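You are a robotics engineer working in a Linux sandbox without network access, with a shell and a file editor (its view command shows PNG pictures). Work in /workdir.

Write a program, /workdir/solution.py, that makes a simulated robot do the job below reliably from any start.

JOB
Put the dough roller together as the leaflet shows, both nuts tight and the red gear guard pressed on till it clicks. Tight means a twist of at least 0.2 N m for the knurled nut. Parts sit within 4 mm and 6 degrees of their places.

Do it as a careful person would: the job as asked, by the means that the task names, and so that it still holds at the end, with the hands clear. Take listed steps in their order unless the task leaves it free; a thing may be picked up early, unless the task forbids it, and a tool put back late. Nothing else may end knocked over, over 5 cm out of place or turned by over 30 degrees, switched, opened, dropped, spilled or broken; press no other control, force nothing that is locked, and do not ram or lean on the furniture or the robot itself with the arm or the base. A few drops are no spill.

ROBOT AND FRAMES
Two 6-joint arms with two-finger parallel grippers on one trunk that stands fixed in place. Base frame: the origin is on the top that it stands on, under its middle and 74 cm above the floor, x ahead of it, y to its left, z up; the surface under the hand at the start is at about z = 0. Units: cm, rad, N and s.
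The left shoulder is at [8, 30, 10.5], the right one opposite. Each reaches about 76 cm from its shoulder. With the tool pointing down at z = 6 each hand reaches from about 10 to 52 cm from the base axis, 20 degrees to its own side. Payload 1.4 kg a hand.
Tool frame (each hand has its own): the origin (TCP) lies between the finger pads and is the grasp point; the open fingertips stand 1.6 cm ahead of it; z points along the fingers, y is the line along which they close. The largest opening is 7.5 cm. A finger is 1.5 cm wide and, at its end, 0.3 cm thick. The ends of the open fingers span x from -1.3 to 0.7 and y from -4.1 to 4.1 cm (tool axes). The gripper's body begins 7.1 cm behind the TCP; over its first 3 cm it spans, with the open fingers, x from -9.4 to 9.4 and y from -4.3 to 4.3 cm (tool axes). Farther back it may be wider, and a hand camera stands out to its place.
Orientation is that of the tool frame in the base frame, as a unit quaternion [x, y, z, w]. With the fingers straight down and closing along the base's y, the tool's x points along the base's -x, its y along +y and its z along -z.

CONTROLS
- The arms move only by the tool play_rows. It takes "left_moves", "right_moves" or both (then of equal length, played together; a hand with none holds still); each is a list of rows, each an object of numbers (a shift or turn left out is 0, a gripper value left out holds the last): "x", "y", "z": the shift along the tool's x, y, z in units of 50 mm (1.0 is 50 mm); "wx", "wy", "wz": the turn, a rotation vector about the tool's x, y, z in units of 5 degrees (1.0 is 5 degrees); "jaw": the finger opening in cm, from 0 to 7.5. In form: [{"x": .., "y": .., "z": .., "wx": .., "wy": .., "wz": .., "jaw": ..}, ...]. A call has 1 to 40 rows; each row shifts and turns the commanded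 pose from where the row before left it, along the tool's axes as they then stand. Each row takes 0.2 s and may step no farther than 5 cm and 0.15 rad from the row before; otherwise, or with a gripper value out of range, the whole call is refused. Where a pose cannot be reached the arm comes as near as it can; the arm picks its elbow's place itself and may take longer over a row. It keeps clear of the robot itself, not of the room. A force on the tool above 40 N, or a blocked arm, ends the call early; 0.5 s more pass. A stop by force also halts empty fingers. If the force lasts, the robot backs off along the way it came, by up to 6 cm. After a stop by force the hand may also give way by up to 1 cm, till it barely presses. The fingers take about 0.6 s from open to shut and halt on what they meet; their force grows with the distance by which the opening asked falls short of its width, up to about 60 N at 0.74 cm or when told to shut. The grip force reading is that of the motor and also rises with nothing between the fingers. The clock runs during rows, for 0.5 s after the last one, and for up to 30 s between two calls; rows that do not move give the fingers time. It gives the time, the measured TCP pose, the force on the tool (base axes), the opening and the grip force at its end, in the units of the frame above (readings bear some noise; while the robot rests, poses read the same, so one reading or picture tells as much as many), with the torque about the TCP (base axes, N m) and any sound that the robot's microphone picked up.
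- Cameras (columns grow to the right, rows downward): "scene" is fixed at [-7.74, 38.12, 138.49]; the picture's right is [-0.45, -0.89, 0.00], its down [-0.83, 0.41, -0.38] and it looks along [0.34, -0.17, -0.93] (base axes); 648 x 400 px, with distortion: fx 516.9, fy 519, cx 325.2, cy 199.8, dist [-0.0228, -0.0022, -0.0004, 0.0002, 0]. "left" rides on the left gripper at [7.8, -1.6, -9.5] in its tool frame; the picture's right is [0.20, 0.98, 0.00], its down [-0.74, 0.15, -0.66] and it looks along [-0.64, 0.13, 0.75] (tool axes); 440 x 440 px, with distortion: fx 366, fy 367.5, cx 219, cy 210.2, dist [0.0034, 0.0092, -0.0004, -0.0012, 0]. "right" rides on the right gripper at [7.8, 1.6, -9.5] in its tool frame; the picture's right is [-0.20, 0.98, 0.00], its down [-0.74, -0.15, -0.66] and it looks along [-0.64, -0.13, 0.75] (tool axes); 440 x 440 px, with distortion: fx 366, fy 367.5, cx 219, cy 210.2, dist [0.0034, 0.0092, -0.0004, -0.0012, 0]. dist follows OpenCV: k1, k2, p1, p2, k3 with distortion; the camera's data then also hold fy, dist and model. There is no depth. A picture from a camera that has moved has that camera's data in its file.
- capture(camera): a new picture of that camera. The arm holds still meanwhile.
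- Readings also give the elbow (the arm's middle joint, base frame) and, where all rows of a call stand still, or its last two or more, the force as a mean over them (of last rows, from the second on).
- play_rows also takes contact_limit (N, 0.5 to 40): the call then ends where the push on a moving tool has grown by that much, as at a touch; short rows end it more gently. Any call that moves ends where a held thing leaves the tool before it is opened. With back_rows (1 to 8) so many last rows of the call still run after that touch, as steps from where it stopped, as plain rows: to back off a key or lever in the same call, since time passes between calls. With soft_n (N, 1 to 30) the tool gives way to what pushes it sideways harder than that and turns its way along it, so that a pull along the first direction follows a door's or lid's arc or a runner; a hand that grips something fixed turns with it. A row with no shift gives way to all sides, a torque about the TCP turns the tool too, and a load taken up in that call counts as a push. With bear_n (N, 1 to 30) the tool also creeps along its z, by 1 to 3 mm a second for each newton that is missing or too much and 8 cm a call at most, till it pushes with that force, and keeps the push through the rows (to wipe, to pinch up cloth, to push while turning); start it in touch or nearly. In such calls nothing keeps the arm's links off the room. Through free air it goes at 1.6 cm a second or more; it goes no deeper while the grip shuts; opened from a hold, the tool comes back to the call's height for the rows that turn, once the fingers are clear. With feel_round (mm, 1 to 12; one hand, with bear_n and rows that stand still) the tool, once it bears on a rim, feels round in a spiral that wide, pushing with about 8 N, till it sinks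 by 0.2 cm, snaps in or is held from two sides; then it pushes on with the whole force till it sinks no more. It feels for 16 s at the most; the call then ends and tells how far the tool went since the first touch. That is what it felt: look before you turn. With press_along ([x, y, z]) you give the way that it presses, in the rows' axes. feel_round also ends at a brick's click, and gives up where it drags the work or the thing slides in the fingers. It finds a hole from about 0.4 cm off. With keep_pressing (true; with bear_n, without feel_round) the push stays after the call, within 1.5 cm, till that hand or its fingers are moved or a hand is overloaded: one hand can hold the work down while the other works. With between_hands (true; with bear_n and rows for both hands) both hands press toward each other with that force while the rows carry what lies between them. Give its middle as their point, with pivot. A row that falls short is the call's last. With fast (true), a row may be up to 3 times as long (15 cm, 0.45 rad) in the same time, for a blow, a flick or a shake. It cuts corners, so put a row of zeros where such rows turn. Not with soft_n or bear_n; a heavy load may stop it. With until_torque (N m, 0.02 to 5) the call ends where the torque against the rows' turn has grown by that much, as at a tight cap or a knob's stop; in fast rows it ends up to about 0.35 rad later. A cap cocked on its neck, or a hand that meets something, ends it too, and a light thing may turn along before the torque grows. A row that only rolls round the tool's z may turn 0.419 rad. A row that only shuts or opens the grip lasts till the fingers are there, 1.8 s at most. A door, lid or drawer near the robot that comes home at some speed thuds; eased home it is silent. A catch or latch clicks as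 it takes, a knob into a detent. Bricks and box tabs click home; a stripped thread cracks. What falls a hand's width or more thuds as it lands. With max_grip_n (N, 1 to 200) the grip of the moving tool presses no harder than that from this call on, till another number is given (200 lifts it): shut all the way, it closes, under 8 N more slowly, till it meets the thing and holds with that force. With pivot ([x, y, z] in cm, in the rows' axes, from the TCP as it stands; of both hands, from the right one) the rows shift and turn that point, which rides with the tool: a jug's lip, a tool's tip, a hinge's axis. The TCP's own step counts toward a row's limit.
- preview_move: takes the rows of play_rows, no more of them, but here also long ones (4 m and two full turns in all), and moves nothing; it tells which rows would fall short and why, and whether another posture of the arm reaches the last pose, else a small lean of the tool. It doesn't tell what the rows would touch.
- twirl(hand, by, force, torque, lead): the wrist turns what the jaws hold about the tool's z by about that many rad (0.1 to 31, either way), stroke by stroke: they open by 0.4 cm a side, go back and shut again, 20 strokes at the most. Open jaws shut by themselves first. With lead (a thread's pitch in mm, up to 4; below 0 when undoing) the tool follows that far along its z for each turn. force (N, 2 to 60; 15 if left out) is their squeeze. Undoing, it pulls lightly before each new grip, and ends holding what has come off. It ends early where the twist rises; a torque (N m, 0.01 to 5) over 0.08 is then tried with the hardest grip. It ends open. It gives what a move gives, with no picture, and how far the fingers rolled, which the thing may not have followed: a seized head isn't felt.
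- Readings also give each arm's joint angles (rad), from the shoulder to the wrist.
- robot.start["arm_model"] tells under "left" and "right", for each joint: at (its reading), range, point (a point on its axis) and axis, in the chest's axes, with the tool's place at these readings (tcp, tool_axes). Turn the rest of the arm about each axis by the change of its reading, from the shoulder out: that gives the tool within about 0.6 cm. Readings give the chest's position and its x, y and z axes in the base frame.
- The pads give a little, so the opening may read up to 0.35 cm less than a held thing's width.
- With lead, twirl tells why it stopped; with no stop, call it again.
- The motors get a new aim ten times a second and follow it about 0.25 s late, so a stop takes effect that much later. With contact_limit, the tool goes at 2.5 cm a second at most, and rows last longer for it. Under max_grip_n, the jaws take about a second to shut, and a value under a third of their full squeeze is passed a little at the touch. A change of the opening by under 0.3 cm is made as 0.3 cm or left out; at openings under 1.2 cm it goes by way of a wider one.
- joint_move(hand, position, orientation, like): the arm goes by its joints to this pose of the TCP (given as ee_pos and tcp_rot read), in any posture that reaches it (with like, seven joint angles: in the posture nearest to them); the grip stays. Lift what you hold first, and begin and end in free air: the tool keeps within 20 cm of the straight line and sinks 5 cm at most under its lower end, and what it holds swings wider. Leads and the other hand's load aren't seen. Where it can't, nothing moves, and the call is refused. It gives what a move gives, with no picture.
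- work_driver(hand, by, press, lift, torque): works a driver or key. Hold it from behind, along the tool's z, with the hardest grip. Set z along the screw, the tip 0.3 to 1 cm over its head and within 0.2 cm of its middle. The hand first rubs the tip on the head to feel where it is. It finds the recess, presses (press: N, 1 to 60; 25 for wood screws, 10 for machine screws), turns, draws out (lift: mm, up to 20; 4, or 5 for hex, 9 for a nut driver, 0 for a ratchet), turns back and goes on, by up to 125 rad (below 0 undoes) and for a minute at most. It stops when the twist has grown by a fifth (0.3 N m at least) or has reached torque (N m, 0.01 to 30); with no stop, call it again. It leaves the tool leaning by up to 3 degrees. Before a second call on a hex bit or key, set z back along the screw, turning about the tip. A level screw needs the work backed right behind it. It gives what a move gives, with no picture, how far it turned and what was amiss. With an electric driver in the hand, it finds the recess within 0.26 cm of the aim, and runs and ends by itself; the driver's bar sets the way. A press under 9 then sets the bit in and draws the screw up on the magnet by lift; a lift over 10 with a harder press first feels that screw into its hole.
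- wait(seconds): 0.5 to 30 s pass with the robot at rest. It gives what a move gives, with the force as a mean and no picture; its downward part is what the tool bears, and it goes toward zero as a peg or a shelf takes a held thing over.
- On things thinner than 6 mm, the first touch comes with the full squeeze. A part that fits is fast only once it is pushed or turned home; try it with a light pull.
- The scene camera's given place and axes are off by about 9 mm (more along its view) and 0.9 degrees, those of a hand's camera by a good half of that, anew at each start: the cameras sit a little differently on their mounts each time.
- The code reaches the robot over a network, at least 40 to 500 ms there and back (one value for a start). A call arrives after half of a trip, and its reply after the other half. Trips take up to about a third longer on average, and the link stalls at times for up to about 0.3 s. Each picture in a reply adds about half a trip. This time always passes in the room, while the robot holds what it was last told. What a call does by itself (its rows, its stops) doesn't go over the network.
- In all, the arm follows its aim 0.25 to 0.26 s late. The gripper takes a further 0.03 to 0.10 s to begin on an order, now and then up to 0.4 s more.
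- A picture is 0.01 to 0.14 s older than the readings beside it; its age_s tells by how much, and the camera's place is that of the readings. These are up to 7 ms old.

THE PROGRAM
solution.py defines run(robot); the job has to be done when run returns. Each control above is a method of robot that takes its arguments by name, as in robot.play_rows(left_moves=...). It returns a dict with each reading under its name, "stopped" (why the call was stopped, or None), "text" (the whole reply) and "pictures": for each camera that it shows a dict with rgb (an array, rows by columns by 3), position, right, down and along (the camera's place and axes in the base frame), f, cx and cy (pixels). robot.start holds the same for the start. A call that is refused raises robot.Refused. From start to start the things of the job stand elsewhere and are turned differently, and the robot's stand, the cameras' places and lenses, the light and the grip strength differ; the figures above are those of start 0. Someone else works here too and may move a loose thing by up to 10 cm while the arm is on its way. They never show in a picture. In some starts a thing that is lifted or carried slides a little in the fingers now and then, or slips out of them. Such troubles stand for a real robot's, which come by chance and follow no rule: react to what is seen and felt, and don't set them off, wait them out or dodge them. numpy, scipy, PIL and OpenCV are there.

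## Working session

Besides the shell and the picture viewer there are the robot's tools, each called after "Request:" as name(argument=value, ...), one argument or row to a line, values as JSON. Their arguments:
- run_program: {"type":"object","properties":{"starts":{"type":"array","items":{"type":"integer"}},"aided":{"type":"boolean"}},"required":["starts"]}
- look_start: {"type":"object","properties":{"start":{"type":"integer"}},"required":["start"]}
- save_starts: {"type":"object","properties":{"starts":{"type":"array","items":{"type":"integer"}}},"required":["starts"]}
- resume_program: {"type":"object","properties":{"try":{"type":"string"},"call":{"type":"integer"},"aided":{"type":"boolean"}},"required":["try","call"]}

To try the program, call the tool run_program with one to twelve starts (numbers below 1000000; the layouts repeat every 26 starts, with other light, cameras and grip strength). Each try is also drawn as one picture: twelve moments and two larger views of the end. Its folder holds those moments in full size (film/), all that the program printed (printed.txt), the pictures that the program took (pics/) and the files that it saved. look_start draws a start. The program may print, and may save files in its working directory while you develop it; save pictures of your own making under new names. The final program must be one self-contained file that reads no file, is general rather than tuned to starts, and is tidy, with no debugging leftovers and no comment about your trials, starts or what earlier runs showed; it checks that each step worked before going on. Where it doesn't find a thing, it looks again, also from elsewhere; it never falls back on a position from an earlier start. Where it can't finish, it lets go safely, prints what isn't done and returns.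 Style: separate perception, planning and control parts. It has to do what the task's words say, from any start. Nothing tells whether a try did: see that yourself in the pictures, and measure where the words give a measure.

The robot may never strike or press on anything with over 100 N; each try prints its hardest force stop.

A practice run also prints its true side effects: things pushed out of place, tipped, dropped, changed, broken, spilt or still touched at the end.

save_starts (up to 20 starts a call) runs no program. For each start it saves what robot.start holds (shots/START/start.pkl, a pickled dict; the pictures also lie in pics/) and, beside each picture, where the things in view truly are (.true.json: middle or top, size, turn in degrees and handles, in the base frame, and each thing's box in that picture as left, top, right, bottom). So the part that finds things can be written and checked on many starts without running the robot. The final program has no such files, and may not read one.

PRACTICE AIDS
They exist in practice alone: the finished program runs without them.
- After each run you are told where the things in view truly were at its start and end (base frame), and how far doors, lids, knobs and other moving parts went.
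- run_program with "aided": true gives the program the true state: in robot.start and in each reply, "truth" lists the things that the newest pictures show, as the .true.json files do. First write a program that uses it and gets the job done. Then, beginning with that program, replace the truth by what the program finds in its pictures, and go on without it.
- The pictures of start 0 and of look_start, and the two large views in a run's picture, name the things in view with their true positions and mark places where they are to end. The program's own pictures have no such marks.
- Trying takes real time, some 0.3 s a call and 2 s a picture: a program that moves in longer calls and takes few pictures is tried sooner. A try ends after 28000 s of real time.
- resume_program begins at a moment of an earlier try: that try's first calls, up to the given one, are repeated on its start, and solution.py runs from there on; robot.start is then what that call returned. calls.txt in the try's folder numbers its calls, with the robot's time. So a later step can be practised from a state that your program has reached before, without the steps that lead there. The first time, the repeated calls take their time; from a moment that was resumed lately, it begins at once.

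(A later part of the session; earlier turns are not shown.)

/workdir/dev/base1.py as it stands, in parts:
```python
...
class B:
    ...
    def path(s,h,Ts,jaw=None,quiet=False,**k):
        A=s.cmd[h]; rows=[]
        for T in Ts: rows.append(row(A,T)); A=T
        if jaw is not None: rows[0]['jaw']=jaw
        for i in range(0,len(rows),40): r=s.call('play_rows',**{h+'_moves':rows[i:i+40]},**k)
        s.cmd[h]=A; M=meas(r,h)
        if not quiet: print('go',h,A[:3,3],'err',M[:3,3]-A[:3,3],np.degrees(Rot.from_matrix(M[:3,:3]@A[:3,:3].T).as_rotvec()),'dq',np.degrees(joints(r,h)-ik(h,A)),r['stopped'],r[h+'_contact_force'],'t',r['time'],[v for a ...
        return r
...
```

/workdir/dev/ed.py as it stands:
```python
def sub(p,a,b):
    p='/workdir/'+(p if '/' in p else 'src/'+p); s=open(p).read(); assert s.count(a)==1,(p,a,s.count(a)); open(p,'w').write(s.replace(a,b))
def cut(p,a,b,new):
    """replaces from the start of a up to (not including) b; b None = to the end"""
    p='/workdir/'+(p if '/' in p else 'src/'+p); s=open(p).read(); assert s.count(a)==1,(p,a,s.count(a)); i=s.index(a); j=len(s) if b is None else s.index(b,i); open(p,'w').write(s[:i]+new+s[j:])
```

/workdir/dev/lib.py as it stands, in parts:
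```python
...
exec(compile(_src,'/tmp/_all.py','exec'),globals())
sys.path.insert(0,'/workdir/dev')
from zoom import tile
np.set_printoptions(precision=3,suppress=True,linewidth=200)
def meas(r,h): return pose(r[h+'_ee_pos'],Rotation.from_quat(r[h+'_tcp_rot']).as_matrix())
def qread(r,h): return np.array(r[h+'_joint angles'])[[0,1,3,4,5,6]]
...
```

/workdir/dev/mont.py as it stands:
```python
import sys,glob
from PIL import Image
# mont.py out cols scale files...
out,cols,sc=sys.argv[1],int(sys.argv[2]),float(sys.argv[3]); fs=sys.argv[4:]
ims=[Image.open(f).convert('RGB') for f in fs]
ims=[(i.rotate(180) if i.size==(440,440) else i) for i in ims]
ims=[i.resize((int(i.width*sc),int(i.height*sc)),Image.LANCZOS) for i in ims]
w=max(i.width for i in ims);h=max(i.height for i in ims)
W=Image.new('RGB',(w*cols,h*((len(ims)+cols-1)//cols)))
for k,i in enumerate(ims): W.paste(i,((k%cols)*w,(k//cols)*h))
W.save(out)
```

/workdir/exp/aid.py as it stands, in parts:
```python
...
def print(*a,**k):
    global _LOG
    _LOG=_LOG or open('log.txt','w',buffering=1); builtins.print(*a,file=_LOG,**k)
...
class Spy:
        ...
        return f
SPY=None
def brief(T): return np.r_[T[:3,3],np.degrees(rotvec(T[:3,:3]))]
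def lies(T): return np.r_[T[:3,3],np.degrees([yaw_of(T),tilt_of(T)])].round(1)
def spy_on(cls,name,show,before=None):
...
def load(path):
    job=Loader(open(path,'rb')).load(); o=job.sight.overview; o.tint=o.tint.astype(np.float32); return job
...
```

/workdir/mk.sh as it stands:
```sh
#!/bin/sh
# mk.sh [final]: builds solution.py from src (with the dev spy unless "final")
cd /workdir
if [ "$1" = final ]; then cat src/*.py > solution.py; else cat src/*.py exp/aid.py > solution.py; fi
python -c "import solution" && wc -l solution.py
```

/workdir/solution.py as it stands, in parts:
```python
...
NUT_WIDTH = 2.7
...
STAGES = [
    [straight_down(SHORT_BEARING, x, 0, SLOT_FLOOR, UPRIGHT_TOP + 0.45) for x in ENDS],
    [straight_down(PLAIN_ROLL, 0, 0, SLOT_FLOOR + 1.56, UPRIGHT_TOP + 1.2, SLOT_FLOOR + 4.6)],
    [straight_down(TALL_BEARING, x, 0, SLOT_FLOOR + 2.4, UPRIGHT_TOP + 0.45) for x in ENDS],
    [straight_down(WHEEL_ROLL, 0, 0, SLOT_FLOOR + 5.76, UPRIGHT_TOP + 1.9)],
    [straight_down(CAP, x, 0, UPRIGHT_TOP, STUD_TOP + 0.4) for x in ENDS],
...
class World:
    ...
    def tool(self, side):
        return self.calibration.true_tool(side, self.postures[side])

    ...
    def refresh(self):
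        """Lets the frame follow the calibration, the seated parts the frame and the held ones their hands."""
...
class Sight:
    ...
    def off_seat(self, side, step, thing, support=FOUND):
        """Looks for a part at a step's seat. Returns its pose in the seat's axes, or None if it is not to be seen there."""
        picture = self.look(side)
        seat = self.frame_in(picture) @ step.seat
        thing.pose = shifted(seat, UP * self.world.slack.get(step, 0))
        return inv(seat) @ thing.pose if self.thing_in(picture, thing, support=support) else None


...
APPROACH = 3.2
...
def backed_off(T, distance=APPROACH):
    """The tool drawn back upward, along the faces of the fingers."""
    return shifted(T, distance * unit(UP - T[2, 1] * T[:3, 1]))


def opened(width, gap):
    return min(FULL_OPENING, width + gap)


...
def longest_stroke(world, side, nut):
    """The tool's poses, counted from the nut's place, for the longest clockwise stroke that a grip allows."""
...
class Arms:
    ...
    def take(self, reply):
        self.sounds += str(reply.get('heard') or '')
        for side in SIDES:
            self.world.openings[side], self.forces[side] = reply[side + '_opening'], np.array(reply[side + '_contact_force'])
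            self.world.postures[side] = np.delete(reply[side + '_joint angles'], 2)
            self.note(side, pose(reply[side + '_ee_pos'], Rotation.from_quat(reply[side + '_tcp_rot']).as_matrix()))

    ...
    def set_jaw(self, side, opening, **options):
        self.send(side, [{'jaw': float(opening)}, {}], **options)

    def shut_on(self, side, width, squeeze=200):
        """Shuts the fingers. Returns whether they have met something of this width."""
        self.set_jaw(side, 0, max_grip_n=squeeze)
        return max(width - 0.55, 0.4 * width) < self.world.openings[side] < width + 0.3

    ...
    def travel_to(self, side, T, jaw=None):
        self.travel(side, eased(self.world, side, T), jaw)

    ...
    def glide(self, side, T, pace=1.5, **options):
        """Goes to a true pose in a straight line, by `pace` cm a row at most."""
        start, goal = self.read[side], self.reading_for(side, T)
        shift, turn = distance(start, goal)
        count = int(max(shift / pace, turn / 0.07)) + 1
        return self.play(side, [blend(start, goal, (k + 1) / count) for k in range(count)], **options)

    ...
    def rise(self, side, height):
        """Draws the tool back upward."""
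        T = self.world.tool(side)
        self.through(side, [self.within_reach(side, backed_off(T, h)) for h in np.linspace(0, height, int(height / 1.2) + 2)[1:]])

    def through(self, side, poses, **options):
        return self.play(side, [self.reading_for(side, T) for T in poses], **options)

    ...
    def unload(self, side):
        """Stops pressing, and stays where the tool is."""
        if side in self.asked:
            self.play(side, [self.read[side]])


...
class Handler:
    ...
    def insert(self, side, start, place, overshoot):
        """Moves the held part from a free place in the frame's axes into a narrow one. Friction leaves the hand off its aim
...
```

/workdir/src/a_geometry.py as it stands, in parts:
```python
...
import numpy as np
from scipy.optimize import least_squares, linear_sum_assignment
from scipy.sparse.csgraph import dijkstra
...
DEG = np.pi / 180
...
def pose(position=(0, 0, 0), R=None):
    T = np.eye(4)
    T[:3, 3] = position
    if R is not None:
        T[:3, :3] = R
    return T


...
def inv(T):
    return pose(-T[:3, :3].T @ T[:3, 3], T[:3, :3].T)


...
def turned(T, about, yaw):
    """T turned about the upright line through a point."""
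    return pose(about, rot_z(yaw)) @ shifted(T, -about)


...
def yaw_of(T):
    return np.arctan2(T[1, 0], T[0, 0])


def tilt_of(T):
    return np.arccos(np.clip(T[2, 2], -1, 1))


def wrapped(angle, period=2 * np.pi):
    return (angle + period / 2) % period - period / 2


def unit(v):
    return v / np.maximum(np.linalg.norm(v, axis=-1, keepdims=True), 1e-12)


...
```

```bash
cd /workdir; ls runs/045_start62; sed -n '350,358p' runs/045_start62/calls.txt | cut -c1-200; tail -5 runs/045_start62/printed.txt | cut -c1-300
```

```text
calls.txt
film
film.png
log.txt
ov
pics
printed.txt
solution.py
st
350 1001.0 s play_rows
351 1008.4 s play_rows
352 1010.0 s play_rows
353 1016.3 s play_rows
354 1017.5 s play_rows
355 1018.0 s capture
356 1020.1 s play_rows
357 1021.7 s play_rows
358 1023.3 s play_rows
```

```bash
cd /workdir/dev; cat > _e.py <<'EOF'
from ed import *
sub('a_geometry.py','least_squares, linear_sum_assignment','least_squares')
cut('a_geometry.py','def tilt_of(T):','def unit(v):','')
sub('exp/aid.py','SPY=None\n','SPY=None\ndef tilt_of(T): return np.arccos(np.clip(T[2,2],-1,1))\n')
sub('dev/lib.py',"sys.path.insert(0,'/workdir/dev')\n","sys.path.insert(0,'/workdir/dev')\ndef tilt_of(T): return np.arccos(np.clip(T[2,2],-1,1))\ndef wrapped(a,p=2*np.pi): return (a+p/2)%p-p/2\n")
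EOF
python _e.py; cd ..; grep -n "SAVED\|tighten\|carry guard" runs/045_start62/log.txt | tail -9 | cut -c1-100; cat > exp/twist.py <<'EOF'

def run(robot):
    global SPY
    SPY=Spy(robot); path=open('/workdir/resume.txt').read().strip(); SPY.n=int(path.split('/')[-1][:-4]); job=load(path)
    w,arms=job.world,job.arms
    if 'left_ee_pos' in robot.start: arms.take(robot.start)
    side=job.scout.working; opening=opened(NUT_WIDTH,1.0)
    for step in STAGES[5]:
        nut=w.seated[step]; stroke=longest_stroke(w,side,nut)
        arms.travel_to(side,backed_off(pose(nut.pose[:3,3])@stroke[2],2.2),opening)
        for shut in (False,True):
            arms.glide(side,pose(nut.pose[:3,3])@stroke[1]); job.sight.off_seat(side,step,nut); w.refresh()
            arms.glide(side,pose(nut.pose[:3,3])@stroke[2])
            if shut: arms.shut_on(side,NUT_WIDTH,60)
            T0=w.tool(side)
            for a in range(0,16 if shut else 6):
                arms.through(side,[turned(T0,nut.pose[:3,3],-a*1.5*DEG)],pressing=True); r=SPY.last
                M=np.array(r[side+'_wrist_torque'])+np.cross((w.tool(side)-nut.pose)[:3,3]/100,r[side+'_contact_force'])
                c=SPY.capture(camera=side); tr=c.get('truth'); tr=tr[side] if isinstance(tr,dict) and side in tr else tr
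                print('TW',shut,a*1.5,'rolled %.1f'%(yaw_of(w.tool(side)@inv(T0))/DEG),'Mz %.2f'%M[2],[{k:v for k,v in t.items() if 'turn' in k or k=='middle'} for t in tr if 'nut' in str(t)] if isinstance(tr,list) else str(tr)[:300])
                if abs(M[2])>0.75: break
            arms.unload(side); arms.set_jaw(side,opening,max_grip_n=200)
        arms.rise(side,APPROACH)
EOF
cat src/*.py exp/aid.py exp/twist.py > solution.py; python -c "import solution"
```

```text
377:SAVED 386 t1084 cpu 207
378:== #387 t1084 tighten left 26
469:SAVED 478 t1356 cpu 218
471:== #481 t1370 carry guard left cost 8.1 stop from [ 11.7  48.7   0.2 -71.3   1.2] to [14.  52.  
478:SAVED 495 t1404 cpu 231
480:== #499 t1417 carry guard left cost 4.2 final from [14.2 51.9  0.2  4.3  0.9] to [ 37.1   3.4   
518:SAVED 538 t1505 cpu 251
543:SAVED 566 t1569 cpu 265
561:SAVED 588 t1634 cpu 278
```

```bash
cd /workdir; echo /workdir/runs/045_start62/st/478.pkl > resume.txt
```

```text
(no output)
```

Request:
resume_program(
  try="045_start62",
  call=478,
  aided=true,
)

```text
start 62: the program ran to its end; ended at 1482 s after 114 calls; force stops 0; side effects: none; picture: runs/046_start62/film.png
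truly, at the start (base frame, cm): roller frame middle [35.2, 12.1, 6.9], turned -79.0 degrees; short bearing middle [30.5, -14.7, 1.2], turned 50.0 degrees; tall bearing middle [7.3, -12.6, 2.1], turned 24.0 degrees; bearing cap middle [44.9, -24.7, 0.6], turned -23.0 degrees; short bearing middle [17.3, -30.4, 1.2], turned 17.0 degrees; tall bearing middle [20.0, -16.6, 2.1], turned 85.0 degrees; bearing cap middle [58.6, 14.3, 0.6], turned 69.0 degrees; plain roll middle [42.8, 42.6, 4.6], turned -76.0 degrees; handwheel roll middle [51.0, 46.9, 4.6], turned -76.0 degrees; feed plate middle [39.9, -27.9, 0.9], turned 78.0 degrees; feed plate middle [57.5, -6.9, 0.9], turned -72.0 degrees; knurled nut middle [49.4, 15.1, 0.9], turned -157.0 degrees; knurled nut middle [20.6, 8.3, 0.9], turned -138.0 degrees; gear guard middle [12.0, 48.2, 6.0], turned -71.0 degrees; plate rest middle [41.8, -14.9, 0.6], turned -91.0 degrees; roll rest middle [47.0, 44.7, 2.4], turned -76.0 degrees
truly, at the end (base frame, cm): roller frame middle [35.2, 12.1, 6.9], turned -79.0 degrees; short bearing middle [36.4, 6.3, 5.7], turned 102.0 degrees; tall bearing middle [36.3, 6.3, 9.0], turned 101.0 degrees; bearing cap middle [36.3, 6.3, 11.8], turned -79.0 degrees; short bearing middle [33.5, 20.4, 5.7], turned -78.0 degrees; bearing cap middle [33.5, 20.2, 11.8], turned 101.0 degrees; plain roll middle [35.2, 12.2, 6.1], turned -78.0 degrees; handwheel roll middle [34.7, 14.6, 10.3], turned -79.0 degrees; feed plate middle [28.0, -12.2, 0.9], turned 88.0 degrees; feed plate middle [57.5, -6.9, 0.9], turned -72.0 degrees; knurled nut middle [33.9, 5.9, 13.2], turned 156.0 degrees; knurled nut middle [31.1, 19.8, 13.2], turned -92.0 degrees; gear guard middle [12.0, 48.2, 6.0],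 turned -71.0 degrees; plate rest middle [41.8, -14.9, 0.6], turned -91.0 degrees; roll rest middle [46.4, 44.5, 2.4], turned -76.0 degrees; leaflet middle [77.3, 15.0, 13.3], turned -92.0 degrees
```

```bash
cd /workdir; ./mk.sh final; grep TW runs/046_start62/log.txt | python -c "
import sys,re
for l in sys.stdin: print(' '.join(l.split()[1:7]), re.findall(r'turn\w*.: (-?[\d.]+)',l) or l[40:200].strip())"
```

```text
2805 solution.py
False 0.0 rolled -0.0 Mz -0.01 }]
False 1.5 rolled -1.6 Mz 0.02 ]
False 3.0 rolled -3.0 Mz 0.01 ]
False 4.5 rolled -4.7 Mz 0.07 ]
False 6.0 rolled -6.1 Mz 0.02 ]
False 7.5 rolled -7.7 Mz -0.00 }]
True 0.0 rolled 0.0 Mz 0.04 
True 1.5 rolled -0.4 Mz 0.24 
True 3.0 rolled -0.8 Mz 0.32 
True 4.5 rolled -2.1 Mz 0.35 
True 6.0 rolled -3.6 Mz 0.23 
True 7.5 rolled -5.2 Mz 0.38 
True 9.0 rolled -6.4 Mz 0.46 
True 10.5 rolled -7.7 Mz 0.40 ]
True 12.0 rolled -9.4 Mz 0.55 ]
True 13.5 rolled -10.4 Mz 0.50 }]
True 15.0 rolled -11.9 Mz 0.51 }]
True 16.5 rolled -13.2 Mz 0.55 }]
True 18.0 rolled -14.3 Mz 0.72 }]
True 19.5 rolled -15.3 Mz 0.63 }]
True 21.0 rolled -17.0 Mz 0.62 }]
True 22.5 rolled -18.3 Mz 0.66 }]
False 0.0 rolled 0.1 Mz -0.02 ]
False 1.5 rolled -1.3 Mz 0.03 ]
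False 3.0 rolled -2.7 Mz 0.01 ]
False 4.5 rolled -4.5 Mz 0.03 ]
False 6.0 rolled -5.8 Mz 0.04 ]
False 7.5 rolled -7.3 Mz -0.01 }]
True 0.0 rolled -0.0 Mz 0.04 
True 1.5 rolled -0.0 Mz 0.20 
True 3.0 rolled -0.4 Mz 0.32 
True 4.5 rolled -1.3 Mz 0.59 
True 6.0 rolled -2.4 Mz 0.46 
True 7.5 rolled -4.1 Mz 0.45 
True 9.0 rolled -5.5 Mz 0.43 
True 10.5 rolled -6.9 Mz 0.67 ]
True 12.0 rolled -8.1 Mz 0.56 ]
True 13.5 rolled -9.5 Mz 0.65 ]
True 15.0 rolled -10.9 Mz 0.61 }]
True 16.5 rolled -12.3 Mz 0.62 }]
True 18.0 rolled -13.6 Mz 0.68 }]
True 19.5 rolled -15.3 Mz 0.57 }]
True 21.0 rolled -16.5 Mz 0.64 }]
True 22.5 rolled -17.9 Mz 0.71 }]
```

```bash
cd /workdir; mkdir -p old/src_047; cp src/*.py old/src_047/; cp solution.py old/solution_047.py; ls sabotage.txt 2>&1; tail -4 solution.py
```

```text
ls: cannot access 'sabotage.txt': No such file or directory


def run(robot):
    Job(robot).run()
```

Request:
run_program(
  starts=[2002,2003,2004,2005,2006,2007,2008,2009,2010],
)

```text
start 2002: the program ran to its end; ended at 1472 s after 613 calls; force stops 1, the hardest at 40 N; side effects: none; picture: runs/047_start2002/film.png
truly, at the start (base frame, cm): roller frame middle [27.2, 17.2, 6.9], turned 6.0 degrees; short bearing middle [44.7, 8.1, 1.2], turned 172.0 degrees; tall bearing middle [12.9, -16.4, 2.1], turned 131.0 degrees; bearing cap middle [31.6, -13.8, 0.6], turned 146.0 degrees; short bearing middle [36.9, -27.8, 1.2], turned 112.0 degrees; tall bearing middle [38.7, -19.5, 2.1], turned 130.0 degrees; bearing cap middle [28.9, -0.5, 0.6], turned 78.0 degrees; plain roll middle [44.7, 39.1, 4.6], turned -78.0 degrees; handwheel roll middle [53.0, 43.2, 4.6], turned -78.0 degrees; feed plate middle [60.1, -13.0, 0.9], turned -74.0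 degrees; feed plate middle [56.2, 12.6, 0.9], turned 168.0 degrees; knurled nut middle [17.9, 0.3, 0.9], turned -168.0 degrees; knurled nut middle [24.3, 39.5, 0.9], turned -46.0 degrees; gear guard middle [20.7, 52.4, 6.0], turned -96.0 degrees; roll rest middle [49.0, 41.1, 2.4], turned -78.0 degrees; plate rest middle [48.4, -10.3, 0.6], turned -85.0 degrees
truly, at the end (base frame, cm): roller frame middle [27.1, 17.2, 6.9], turned 6.0 degrees; tall bearing middle [33.0, 17.8, 9.0], turned -174.0 degrees; bearing cap middle [32.9, 17.7, 11.8], turned -174.0 degrees; bearing cap middle [18.8, 16.3, 11.8], turned 6.0 degrees; plain roll middle [27.0, 17.1, 6.1], turned 6.0 degrees; handwheel roll middle [24.5, 17.0, 10.3], turned 6.0 degrees; feed plate middle [25.2, 23.5, 8.3], turned 6.0 degrees; feed plate middle [26.5, 10.4, 8.3], turned 6.0 degrees; gear guard middle [36.0, 18.1, 7.4], turned 6.0 degrees; roll rest middle [48.2, 40.3, 2.4], turned -78.0 degrees
Setback: the plate has shifted too far in the fingers
Setback: no free spot for the plate
Setback: no free spot for the plate
Setback: no free spot for the plate
The dough roller is assembled.

start 2003: the program ran to its end; ended at 1414 s after 529 calls; force stops 0; side effects: none; picture: runs/047_start2003/film.png
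truly, at the start (base frame, cm): roller frame middle [35.3, 24.0, 6.9], turned -147.0 degrees; short bearing middle [34.5, -21.0, 1.2], turned -126.0 degrees; tall bearing middle [17.6, 3.5, 2.1], turned 130.0 degrees; bearing cap middle [21.5, -14.3, 0.6], turned -113.0 degrees; short bearing middle [16.0, 26.2, 1.2], turned 20.0 degrees; tall bearing middle [37.4, 1.7, 2.1], turned 155.0 degrees; bearing cap middle [56.5, 22.8, 0.6], turned 153.0 degrees; plain roll middle [44.3, 49.0, 4.6], turned -64.0 degrees; handwheel roll middle [51.4, 55.0, 4.6], turned -64.0 degrees; feed plate middle [49.5, -0.3, 2.1], turned -62.0 degrees; feed plate middle [62.5, 3.9, 1.8], turned -3.0 degrees; knurled nut middle [30.8, 43.5, 0.9], turned -49.0 degrees; knurled nut middle [13.1, 44.3, 0.9], turned -159.0 degrees; gear guard middle [20.8, 52.5, 6.0], turned -166.0 degrees; roll rest middle [48.0, 52.0, 2.4], turned -64.0 degrees; rolling pin middle [66.6, -33.0, 2.8], turned 0.0 degrees
truly, at the end (base frame, cm): roller frame middle [35.3, 24.0, 6.9], turned -147.0 degrees; tall bearing middle [30.4, 20.8, 9.0], turned -147.0 degrees; bearing cap middle [30.4, 20.8, 11.8], turned -148.0 degrees; short bearing middle [42.4, 28.5, 5.7], turned -147.0 degrees; tall bearing middle [42.4, 28.6, 9.0], turned -147.0 degrees; bearing cap middle [42.4, 28.5, 11.8], turned 33.0 degrees; plain roll middle [35.5, 24.1, 6.1], turned -147.0 degrees; handwheel roll middle [37.5, 25.4, 10.3], turned -147.0 degrees; feed plate middle [40.0, 19.1, 8.3], turned -148.0 degrees; feed plate middle [32.8, 30.2, 8.3], turned 33.0 degrees; knurled nut middle [41.0, 30.6, 13.2], turned -78.0 degrees; knurled nut middle [29.0, 23.0, 13.2], turned -38.0 degrees; gear guard middle [27.8, 19.2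, 7.4], turned -148.0 degrees; roll rest middle [47.3, 51.6, 2.4], turned -64.0 degrees
The dough roller is assembled.

start 2004: the program ran to its end; ended at 1510 s after 595 calls; force stops 0; side effects: none; picture: runs/047_start2004/film.png
truly, at the start (base frame, cm): roller frame middle [26.8, 9.1, 6.9], turned 94.0 degrees; short bearing middle [10.8, -16.8, 1.2], turned 168.0 degrees; tall bearing middle [12.5, -8.3, 2.1], turned 11.0 degrees; bearing cap middle [30.5, -12.8, 0.6], turned 98.0 degrees; short bearing middle [58.2, -5.7, 1.2], turned -170.0 degrees; tall bearing middle [20.4, -26.3, 2.1], turned 69.0 degrees; bearing cap middle [41.7, -20.7, 0.6], turned 36.0 degrees; plain roll middle [33.7, 39.2, 4.6], turned -96.0 degrees; handwheel roll middle [42.9, 40.4, 4.6], turned -96.0 degrees; feed plate middle [51.3, -19.7, 1.5], turned 7.0 degrees; feed plate middle [49.9, 11.8, 0.9], turned -117.0 degrees; knurled nut middle [24.4, 46.3, 0.9], turned 149.0 degrees; knurled nut middle [20.5, 39.6, 0.9], turned 25.0 degrees; gear guard middle [55.3, 28.5, 6.0], turned 31.0 degrees; roll rest middle [38.4, 39.7, 2.4], turned -96.0 degrees; plate rest middle [44.6, -10.0, 0.6], turned -90.0 degrees
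truly, at the end (base frame, cm): roller frame middle [26.8, 9.1, 6.9], turned 94.0 degrees; short bearing middle [27.4, 0.7, 5.7], turned -86.0 degrees; tall bearing middle [26.4, 14.9, 9.0], turned 94.0 degrees; bearing cap middle [26.3, 14.9, 11.8], turned 94.0 degrees; short bearing middle [26.3, 15.0, 5.7], turned -86.0 degrees; tall bearing middle [27.5, 0.7, 9.0], turned 94.0 degrees; bearing cap middle [27.4, 0.8, 11.8], turned 94.0 degrees; plain roll middle [26.7, 8.9, 6.1], turned 94.0 degrees; handwheel roll middle [27.0, 6.5, 10.3], turned 94.0 degrees; feed plate middle [33.6, 8.3, 8.3], turned 94.0 degrees; feed plate middle [20.4, 7.4, 8.3], turned -86.0 degrees; knurled nut middle [28.9, 15.1, 13.2], turned 29.0 degrees; knurled nut middle [29.9, 0.9, 13.2], turned 29.0 degrees; gear guard middle [26.2, 17.9, 7.4], turned 95.0 degrees; roll rest middle [38.2, 39.7, 2.4], turned -96.0 degrees
Setback: the cap is not where the hand expects it
The dough roller is assembled.

start 2005: the program ran to its end; ended at 1544 s after 664 calls; force stops 0; side effects: none; picture: runs/047_start2005/film.png
truly, at the start (base frame, cm): roller frame middle [29.1, 38.1, 6.9], turned -89.0 degrees; short bearing middle [10.3, 45.5, 1.2], turned -170.0 degrees; tall bearing middle [5.6, 15.6, 2.1], turned -82.0 degrees; bearing cap middle [26.9, 1.5, 0.6], turned 131.0 degrees; short bearing middle [11.3, 21.7, 1.2], turned -155.0 degrees; tall bearing middle [11.0, -2.8, 2.1], turned 135.0 degrees; bearing cap middle [35.3, -9.5, 0.6], turned 52.0 degrees; plain roll middle [34.9, 63.7, 4.6], turned -82.0 degrees; handwheel roll middle [43.5, 67.1, 4.6], turned -82.0 degrees; feed plate middle [50.2, 9.4, 2.0], turned 31.0 degrees; feed plate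 middle [48.0, 29.5, 0.9], turned 64.0 degrees; knurled nut middle [22.0, 69.6, 0.9], turned -155.0 degrees; knurled nut middle [12.0, 55.5, 0.9], turned -93.0 degrees; gear guard middle [27.4, 68.1, 6.0], turned -171.0 degrees; rolling pin middle [61.6, -23.0, 2.8], turned 0.0 degrees; plate rest middle [44.8, 7.1, 0.6], turned -82.0 degrees
truly, at the end (base frame, cm): roller frame middle [29.1, 38.1, 6.9], turned -89.0 degrees; tall bearing middle [29.0, 46.4, 9.0], turned -89.0 degrees; bearing cap middle [29.2, 32.2, 11.8], turned 91.0 degrees; bearing cap middle [28.9, 46.3, 11.8], turned 91.0 degrees; plain roll middle [29.2, 38.3, 6.1], turned -89.0 degrees; handwheel roll middle [29.2, 40.3, 10.3], turned -89.0 degrees; feed plate middle [35.6, 39.4, 8.3], turned 91.0 degrees; feed plate middle [22.5, 39.1, 8.3], turned 91.0 degrees; knurled nut middle [26.8, 32.2, 13.2], turned -119.0 degrees; knurled nut middle [26.4, 46.3, 13.2], turned 160.0 degrees; gear guard middle [29.3, 29.2, 7.4], turned -88.0 degrees; roll rest middle [38.5, 65.0, 2.4], turned -81.0 degrees
Setback: the short bearing slipped out of the fingers
Setback: the short bearing is not where it was
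The dough roller is assembled.

start 2006: the program ran to its end; ended at 1285 s after 615 calls; force stops 0; side effects: none; picture: runs/047_start2006/film.png
truly, at the start (base frame, cm): roller frame middle [24.9, 39.9, 6.9], turned 6.0 degrees; short bearing middle [25.4, 13.6, 1.2], turned 50.0 degrees; tall bearing middle [27.5, 23.0, 2.1], turned 64.0 degrees; bearing cap middle [20.0, 2.0, 0.6], turned -115.0 degrees; short bearing middle [30.2, 2.3, 1.2], turned -130.0 degrees; tall bearing middle [35.1, 21.5, 2.1], turned -121.0 degrees; bearing cap middle [44.7, -6.6, 0.6], turned -163.0 degrees; plain roll middle [33.0, 62.1, 4.6], turned -86.0 degrees; handwheel roll middle [41.8, 65.0, 4.6], turned -86.0 degrees; feed plate middle [58.2, 35.5, 0.9], turned -160.0 degrees; feed plate middle [51.7, -1.4, 1.6], turned -124.0 degrees; knurled nut middle [62.9, 44.3, 0.9], turned 158.0 degrees; gear guard middle [24.0, 65.6, 6.0], turned -25.0 degrees; roll rest middle [37.6, 63.5, 2.4], turned -86.0 degrees; rolling pin middle [66.6, -23.0, 2.8], turned 0.0 degrees; plate rest middle [49.4, 10.2, 0.6], turned -85.0 degrees
truly, at the end (base frame, cm): roller frame middle [25.0, 40.2, 6.9], turned 5.0 degrees; tall bearing middle [16.7, 39.5, 9.0], turned -176.0 degrees; bearing cap middle [30.9, 40.8, 11.8], turned -174.0 degrees; short bearing middle [30.8, 40.8, 5.7], turned 5.0 degrees; tall bearing middle [30.9, 40.6, 9.0], turned 4.0 degrees; bearing cap middle [16.7, 39.4, 11.8], turned 6.0 degrees; plain roll middle [24.8, 40.3, 6.1], turned 5.0 degrees; handwheel roll middle [22.7, 40.0, 10.3], turned 4.0 degrees; feed plate middle [24.3, 33.5, 8.3], turned 5.0 degrees; feed plate middle [23.2, 46.6, 8.3], turned 5.0 degrees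; knurled nut middle [16.9, 36.9, 13.2], turned 161.0 degrees; knurled nut middle [31.0, 38.2, 13.2], turned -178.0 degrees; gear guard middle [33.9, 41.0, 7.4], turned 6.0 degrees; roll rest middle [36.8, 63.3, 2.4], turned -85.0 degrees
Setback: the handwheel roll is not where the hand expects it
The dough roller is assembled.

start 2007: the program ran to its end; ended at 2994 s after 1499 calls; force stops 0; side effects: none; picture: runs/047_start2007/film.png
truly, at the start (base frame, cm): roller frame middle [56.4, 17.0, 6.9], turned 92.0 degrees; short bearing middle [35.5, 21.1, 1.2], turned 67.0 degrees; tall bearing middle [52.9, -1.5, 2.1], turned -175.0 degrees; bearing cap middle [18.2, 19.9, 0.6], turned -157.0 degrees; short bearing middle [28.9, 6.2, 1.2], turned 177.0 degrees; tall bearing middle [33.0, -29.5, 2.1], turned -87.0 degrees; bearing cap middle [16.7, 3.0, 0.6], turned -9.0 degrees; plain roll middle [38.2, 38.6, 4.6], turned -79.0 degrees; handwheel roll middle [46.7, 42.5, 4.6], turned -79.0 degrees; feed plate middle [24.7, -28.4, 0.9], turned 92.0 degrees; feed plate middle [50.2, -18.1, 1.6], turned 106.0 degrees; knurled nut middle [24.2, 17.0, 0.9], turned -66.0 degrees; knurled nut middle [37.9, 63.5, 0.9], turned 98.0 degrees; gear guard middle [26.3, 42.1, 6.0], turned -179.0 degrees; roll rest middle [42.6, 40.5, 2.4], turned -79.0 degrees; plate rest middle [39.2, -14.2, 0.6], turned -66.0 degrees
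truly, at the end (base frame, cm): roller frame middle [56.4, 16.9, 6.9], turned 92.0 degrees; tall bearing middle [56.1, 22.7, 9.0], turned -87.0 degrees; bearing cap middle [56.6, 8.7, 11.8], turned -88.0 degrees; bearing cap middle [56.2, 22.7, 11.8], turned 92.0 degrees; plain roll middle [56.4, 16.6, 6.1], turned 93.0 degrees; handwheel roll middle [56.5, 14.3, 10.3], turned 93.0 degrees; feed plate middle [49.9, 15.4, 8.3], turned -88.0 degrees; feed plate middle [63.1, 15.9, 8.3], turned -88.0 degrees; knurled nut middle [58.6, 22.8, 13.2], turned -97.0 degrees; knurled nut middle [59.2, 8.7, 13.2], turned 4.0 degrees; gear guard middle [56.0, 25.8, 7.4], turned 94.0 degrees; roll rest middle [41.5, 40.2, 2.4], turned -79.0 degrees
Setback: the plain roll is not where the hand expects it
Setback: the cap does not go in
Setback: the cap does not go in
Setback: the guard does not go in
Setback: the guard does not go in
Setback: the guard does not go in
Setback: the guard does not go in
Setback: the guard does not click
Setback: the guard does not go in
The dough roller is assembled.

start 2008: the program ran to its end; ended at 1833 s after 731 calls; force stops 0; side effects: none; picture: runs/047_start2008/film.png
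truly, at the start (base frame, cm): roller frame middle [33.4, 23.8, 6.9], turned -2.0 degrees; short bearing middle [14.5, -26.4, 1.2], turned 162.0 degrees; tall bearing middle [41.7, -15.4, 2.1], turned 18.0 degrees; short bearing middle [15.2, -1.3, 1.2], turned 25.0 degrees; tall bearing middle [4.9, 13.9, 2.1], turned -107.0 degrees; bearing cap middle [25.1, -22.5, 0.6], turned 133.0 degrees; plain roll middle [27.2, 50.9, 4.6], turned -84.0 degrees; handwheel roll middle [35.9, 54.0, 4.6], turned -84.0 degrees; feed plate middle [29.5, -19.9, 1.7], turned -66.0 degrees; feed plate middle [43.0, 5.8, 0.9], turned 172.0 degrees; knurled nut middle [14.6, 26.8, 0.9], turned -174.0 degrees; knurled nut middle [49.8, 29.7, 0.9], turned 2.0 degrees; gear guard middle [19.9, 52.4, 6.0], turned -25.0 degrees; rolling pin middle [61.6, -38.0, 2.8], turned 0.0 degrees; plate rest middle [39.6, -5.0, 0.6], turned -90.0 degrees; roll rest middle [31.7, 52.4, 2.4], turned -84.0 degrees
truly, at the end (base frame, cm): roller frame middle [33.4, 23.8, 6.9], turned -2.0 degrees; bearing cap middle [39.1, 23.6, 11.8], turned 178.0 degrees; tall bearing middle [25.1, 24.0, 9.0], turned -2.0 degrees; bearing cap middle [25.1, 24.1, 11.8], turned 178.0 degrees; plain roll middle [33.1, 23.7, 6.1], turned -2.0 degrees; handwheel roll middle [30.9, 23.8, 10.3], turned -2.0 degrees; feed plate middle [32.4, 30.5, 8.3], turned 178.0 degrees; feed plate middle [31.9, 17.2, 8.3], turned 179.0 degrees; knurled nut middle [24.9, 21.5, 13.2], turned -2.0 degrees; knurled nut middle [39.1, 21.1, 13.2], turned -13.0 degrees; gear guard middle [42.2, 23.5, 7.4], turned -2.0 degrees; roll rest middle [31.4, 52.3, 2.4], turned -84.0 degrees
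Setback: the fingers do not get round the nut
Setback: the fingers do not get round the nut
Setback: the short bearing is not where it was
Setback: the cap does not go in
The dough roller is assembled.

start 2009: the program ran to its end; ended at 1466 s after 592 calls; force stops 0; side effects: none; picture: runs/047_start2009/film.png
truly, at the start (base frame, cm): roller frame middle [30.7, -16.4, 6.9], turned 10.0 degrees; short bearing middle [51.3, -32.2, 1.2], turned -81.0 degrees; tall bearing middle [14.3, -52.1, 2.1], turned 9.0 degrees; bearing cap middle [14.6, -44.1, 0.6], turned 115.0 degrees; short bearing middle [35.7, -31.7, 1.2], turned -69.0 degrees; tall bearing middle [27.5, -35.2, 2.1], turned -62.0 degrees; bearing cap middle [36.6, -55.6, 0.6], turned 11.0 degrees; plain roll middle [36.3, 11.5, 4.6], turned -69.0 degrees; handwheel roll middle [43.8, 16.9, 4.6], turned -68.0 degrees; feed plate middle [49.9, -51.1, 0.9], turned -15.0 degrees; feed plate middle [26.7, -56.8, 0.9], turned -79.0 degrees; knurled nut middle [26.5, 0.4, 0.9], turned -164.0 degrees; knurled nut middle [25.8, 16.7, 0.9], turned -105.0 degrees; gear guard middle [7.9, -9.4, 6.0], turned -33.0 degrees; roll rest middle [40.2, 14.1, 2.4], turned -69.0 degrees; plate rest middle [44.6, -40.0, 0.6], turned -90.0 degrees
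truly, at the end (base frame, cm): roller frame middle [30.7, -16.4, 6.9], turned 10.0 degrees; short bearing middle [36.5, -15.4, 5.7], turned 10.0 degrees; tall bearing middle [36.5, -15.4, 9.0], turned 10.0 degrees; bearing cap middle [36.5, -15.4, 11.8], turned -170.0 degrees; tall bearing middle [22.5, -18.0, 9.0], turned 10.0 degrees; bearing cap middle [22.5, -18.0, 11.8], turned -170.0 degrees; plain roll middle [30.6, -16.5, 6.1], turned 10.0 degrees; handwheel roll middle [28.2, -16.9, 10.3], turned 10.0 degrees; feed plate middle [28.3, -10.1, 8.3], turned 10.0 degrees; feed plate middle [30.7, -23.1, 8.3], turned -170.0 degrees; knurled nut middle [36.9, -17.8, 13.2], turned -127.0 degrees; knurled nut middle [22.9, -20.4, 13.2], turned -137.0 degrees; gear guard middle [39.4, -14.8, 7.4], turned 10.0 degrees; plate rest middle [44.6, -40.0, 0.6], turned -90.0 degrees
Setback: the plain roll does not go in
The dough roller is assembled.

start 2010: the program ran to its end; ended at 1316 s after 575 calls; force stops 0; side effects: none; picture: runs/047_start2010/film.png
truly, at the start (base frame, cm): roller frame middle [19.7, 5.0, 6.9], turned 5.0 degrees; short bearing middle [60.9, -7.4, 1.2], turned -40.0 degrees; tall bearing middle [31.2, -16.5, 2.1], turned 163.0 degrees; bearing cap middle [30.3, -23.7, 0.6], turned -85.0 degrees; short bearing middle [17.1, -13.0, 1.2], turned 172.0 degrees; tall bearing middle [41.2, -32.1, 2.1], turned 16.0 degrees; bearing cap middle [50.4, 3.6, 0.6], turned -152.0 degrees; plain roll middle [36.4, 32.4, 4.6], turned -56.0 degrees; handwheel roll middle [42.6, 39.3, 4.6], turned -56.0 degrees; feed plate middle [53.9, 5.9, 1.5], turned -73.0 degrees; feed plate middle [44.2, -17.1, 2.1], turned -50.0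 degrees; knurled nut middle [40.1, 7.1, 0.9], turned 150.0 degrees; knurled nut middle [38.9, 15.3, 0.9], turned -45.0 degrees; gear guard middle [22.7, 29.1, 6.0], turned 148.0 degrees; roll rest middle [39.6, 35.8, 2.4], turned -56.0 degrees; plate rest middle [45.9, -20.6, 0.6], turned -90.0 degrees
truly, at the end (base frame, cm): roller frame middle [19.7, 5.0, 6.9], turned 5.0 degrees; short bearing middle [25.6, 5.5, 5.7], turned 5.0 degrees; tall bearing middle [25.6, 5.5, 9.0], turned -175.0 degrees; bearing cap middle [11.5, 4.4, 11.8], turned 6.0 degrees; tall bearing middle [11.4, 4.2, 9.0], turned -175.0 degrees; bearing cap middle [25.6, 5.5, 11.8], turned -175.0 degrees; plain roll middle [19.6, 4.9, 6.1], turned 5.0 degrees; handwheel roll middle [17.4, 4.8, 10.3], turned 5.0 degrees; feed plate middle [19.0, -1.8, 8.3], turned -175.0 degrees; feed plate middle [18.0, 11.5, 8.3], turned 6.0 degrees; knurled nut middle [25.8, 3.0, 13.2], turned 103.0 degrees; knurled nut middle [11.6, 1.8, 13.2], turned 170.0 degrees; gear guard middle [28.6, 5.8, 7.4], turned 5.0 degrees; roll rest middle [39.6, 35.8, 2.4], turned -56.0 degrees
The dough roller is assembled.
```

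View /workdir/runs/047_start2002/film.png

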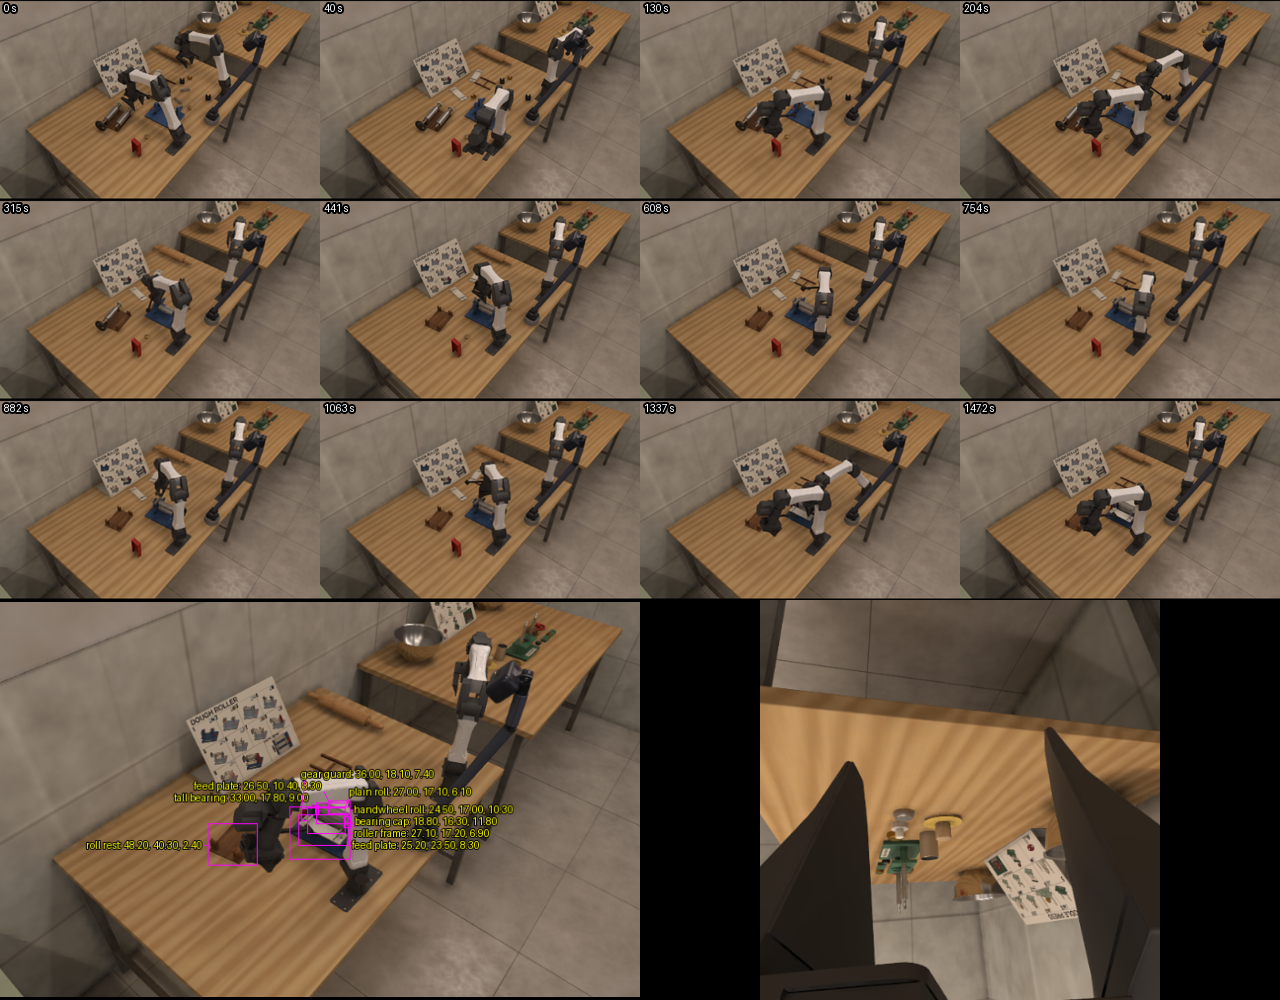

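```bash
cd /workdir; ls runs/047_start2002 runs/047_start2002/film; tail -70 runs/047_start2002/calls.txt | cut -c1-120 | tr '\n' ';'; ls runs/047_start2002/pics/*.png | tail -32 | xargs -n1 basename | tr '\n' ' '
```

```text
runs/047_start2002:
calls.txt
film
film.png
pics
printed.txt
solution.py

runs/047_start2002/film:
00_0s.png
01_40s.png
02_130s.png
03_204s.png
04_315s.png
05_441s.png
06_608s.png
07_754s.png
08_882s.png
09_1063s.png
10_1337s.png
11_1472s.png
544 1306.8 s capture;545 1307.9 s play_rows;546 1308.1 s capture;547 1313.1 s play_rows;548 1313.4 s capture;549 1318.1 s play_rows;550 1318.4 s capture;551 1327.1 s play_rows;552 1327.4 s capture;553 1332.3 s play_rows;554 1332.6 s capture;555 1333.0 s capture;556 1334.1 s play_rows;557 1334.4 s capture;558 1335.8 s play_rows;559 1336.1 s capture;560 1337.2 s play_rows;561 1337.5 s capture;562 1338.5 s play_rows;563 1339.9 s play_rows;564 1341.9 s play_rows;565 1347.8 s play_rows;566 1353.4 s play_rows;567 1365.9 s play_rows;568 1369.5 s play_rows;569 1370.6 s play_rows;570 1372.3 s play_rows;571 1381.3 s play_rows;572 1382.5 s play_rows;573 1382.8 s capture;574 1388.6 s play_rows;575 1388.8 s capture;576 1392.1 s play_rows;577 1392.3 s capture;578 1398.7 s play_rows;579 1406.6 s play_rows;580 1406.8 s capture;581 1410.4 s play_rows;582 1410.7 s capture;583 1420.2 s play_rows;584 1423.9 s play_rows;585 1424.1 s capture;586 1425.5 s play_rows;587 1426.4 s play_rows;588 1428.4 s play_rows;589 1429.3 s play_rows;590 1430.7 s play_rows;591 1432.7 s play_rows;592 1433.0 s capture;593 1440.6 s play_rows;594 1440.9 s capture;595 1442.6 s play_rows;596 1442.9 s capture;597 1448.0 s play_rows;598 1448.2 s capture;599 1450.7 s play_rows;600 1452.3 s play_rows;601 1452.6 s capture;602 1454.2 s play_rows;603 1454.5 s capture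;604 1456.0 s play_rows;605 1456.3 s capture;606 1461.4 s play_rows;607 1461.6 s capture;608 1463.7 s play_rows;609 1464.0 s capture;610 1465.6 s play_rows;611 1466.8 s play_rows;612 1467.0 s capture;613 1471.5 s play_rows;579_left.png 580_scene.png 583_right.png 585_right.png 590_right.png 592_right.png 594_right.png 596_right.png 598_right.png 600_right.png 602_right.png 604_right.png 605_right.png 607_right.png 609_right.png 612_right.png 624_scene.png 626_left.png 628_left.png 631_right.png 633_right.png 636_left.png 643_left.png 645_left.png 647_left.png 649_left.png 652_left.png 654_left.png 657_left.png 659_left.png 661_left.png 664_left.png 
```

```bash
cd /workdir/runs/047_start2002/pics; python ../../../dev/mont.py /tmp/m.jpg 5 0.72 592_right.png 596_right.png 600_right.png 604_right.png 609_right.png 612_right.png 626_left.png 631_right.png 636_left.png 664_left.png; python - <<'EOF'
import cv2
im=cv2.imread('/workdir/runs/047_start2002/pics/624_scene.png'); m=cv2.imread('/tmp/m.jpg'); import numpy as np
im=cv2.resize(im,None,fx=1.4,fy=1.4); pad=np.zeros((im.shape[0],m.shape[1],3),np.uint8); pad[:,:im.shape[1]]=im; cv2.imwrite('/tmp/m.jpg',np.vstack([m,pad]))
EOF
```

```text
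(no output)
```

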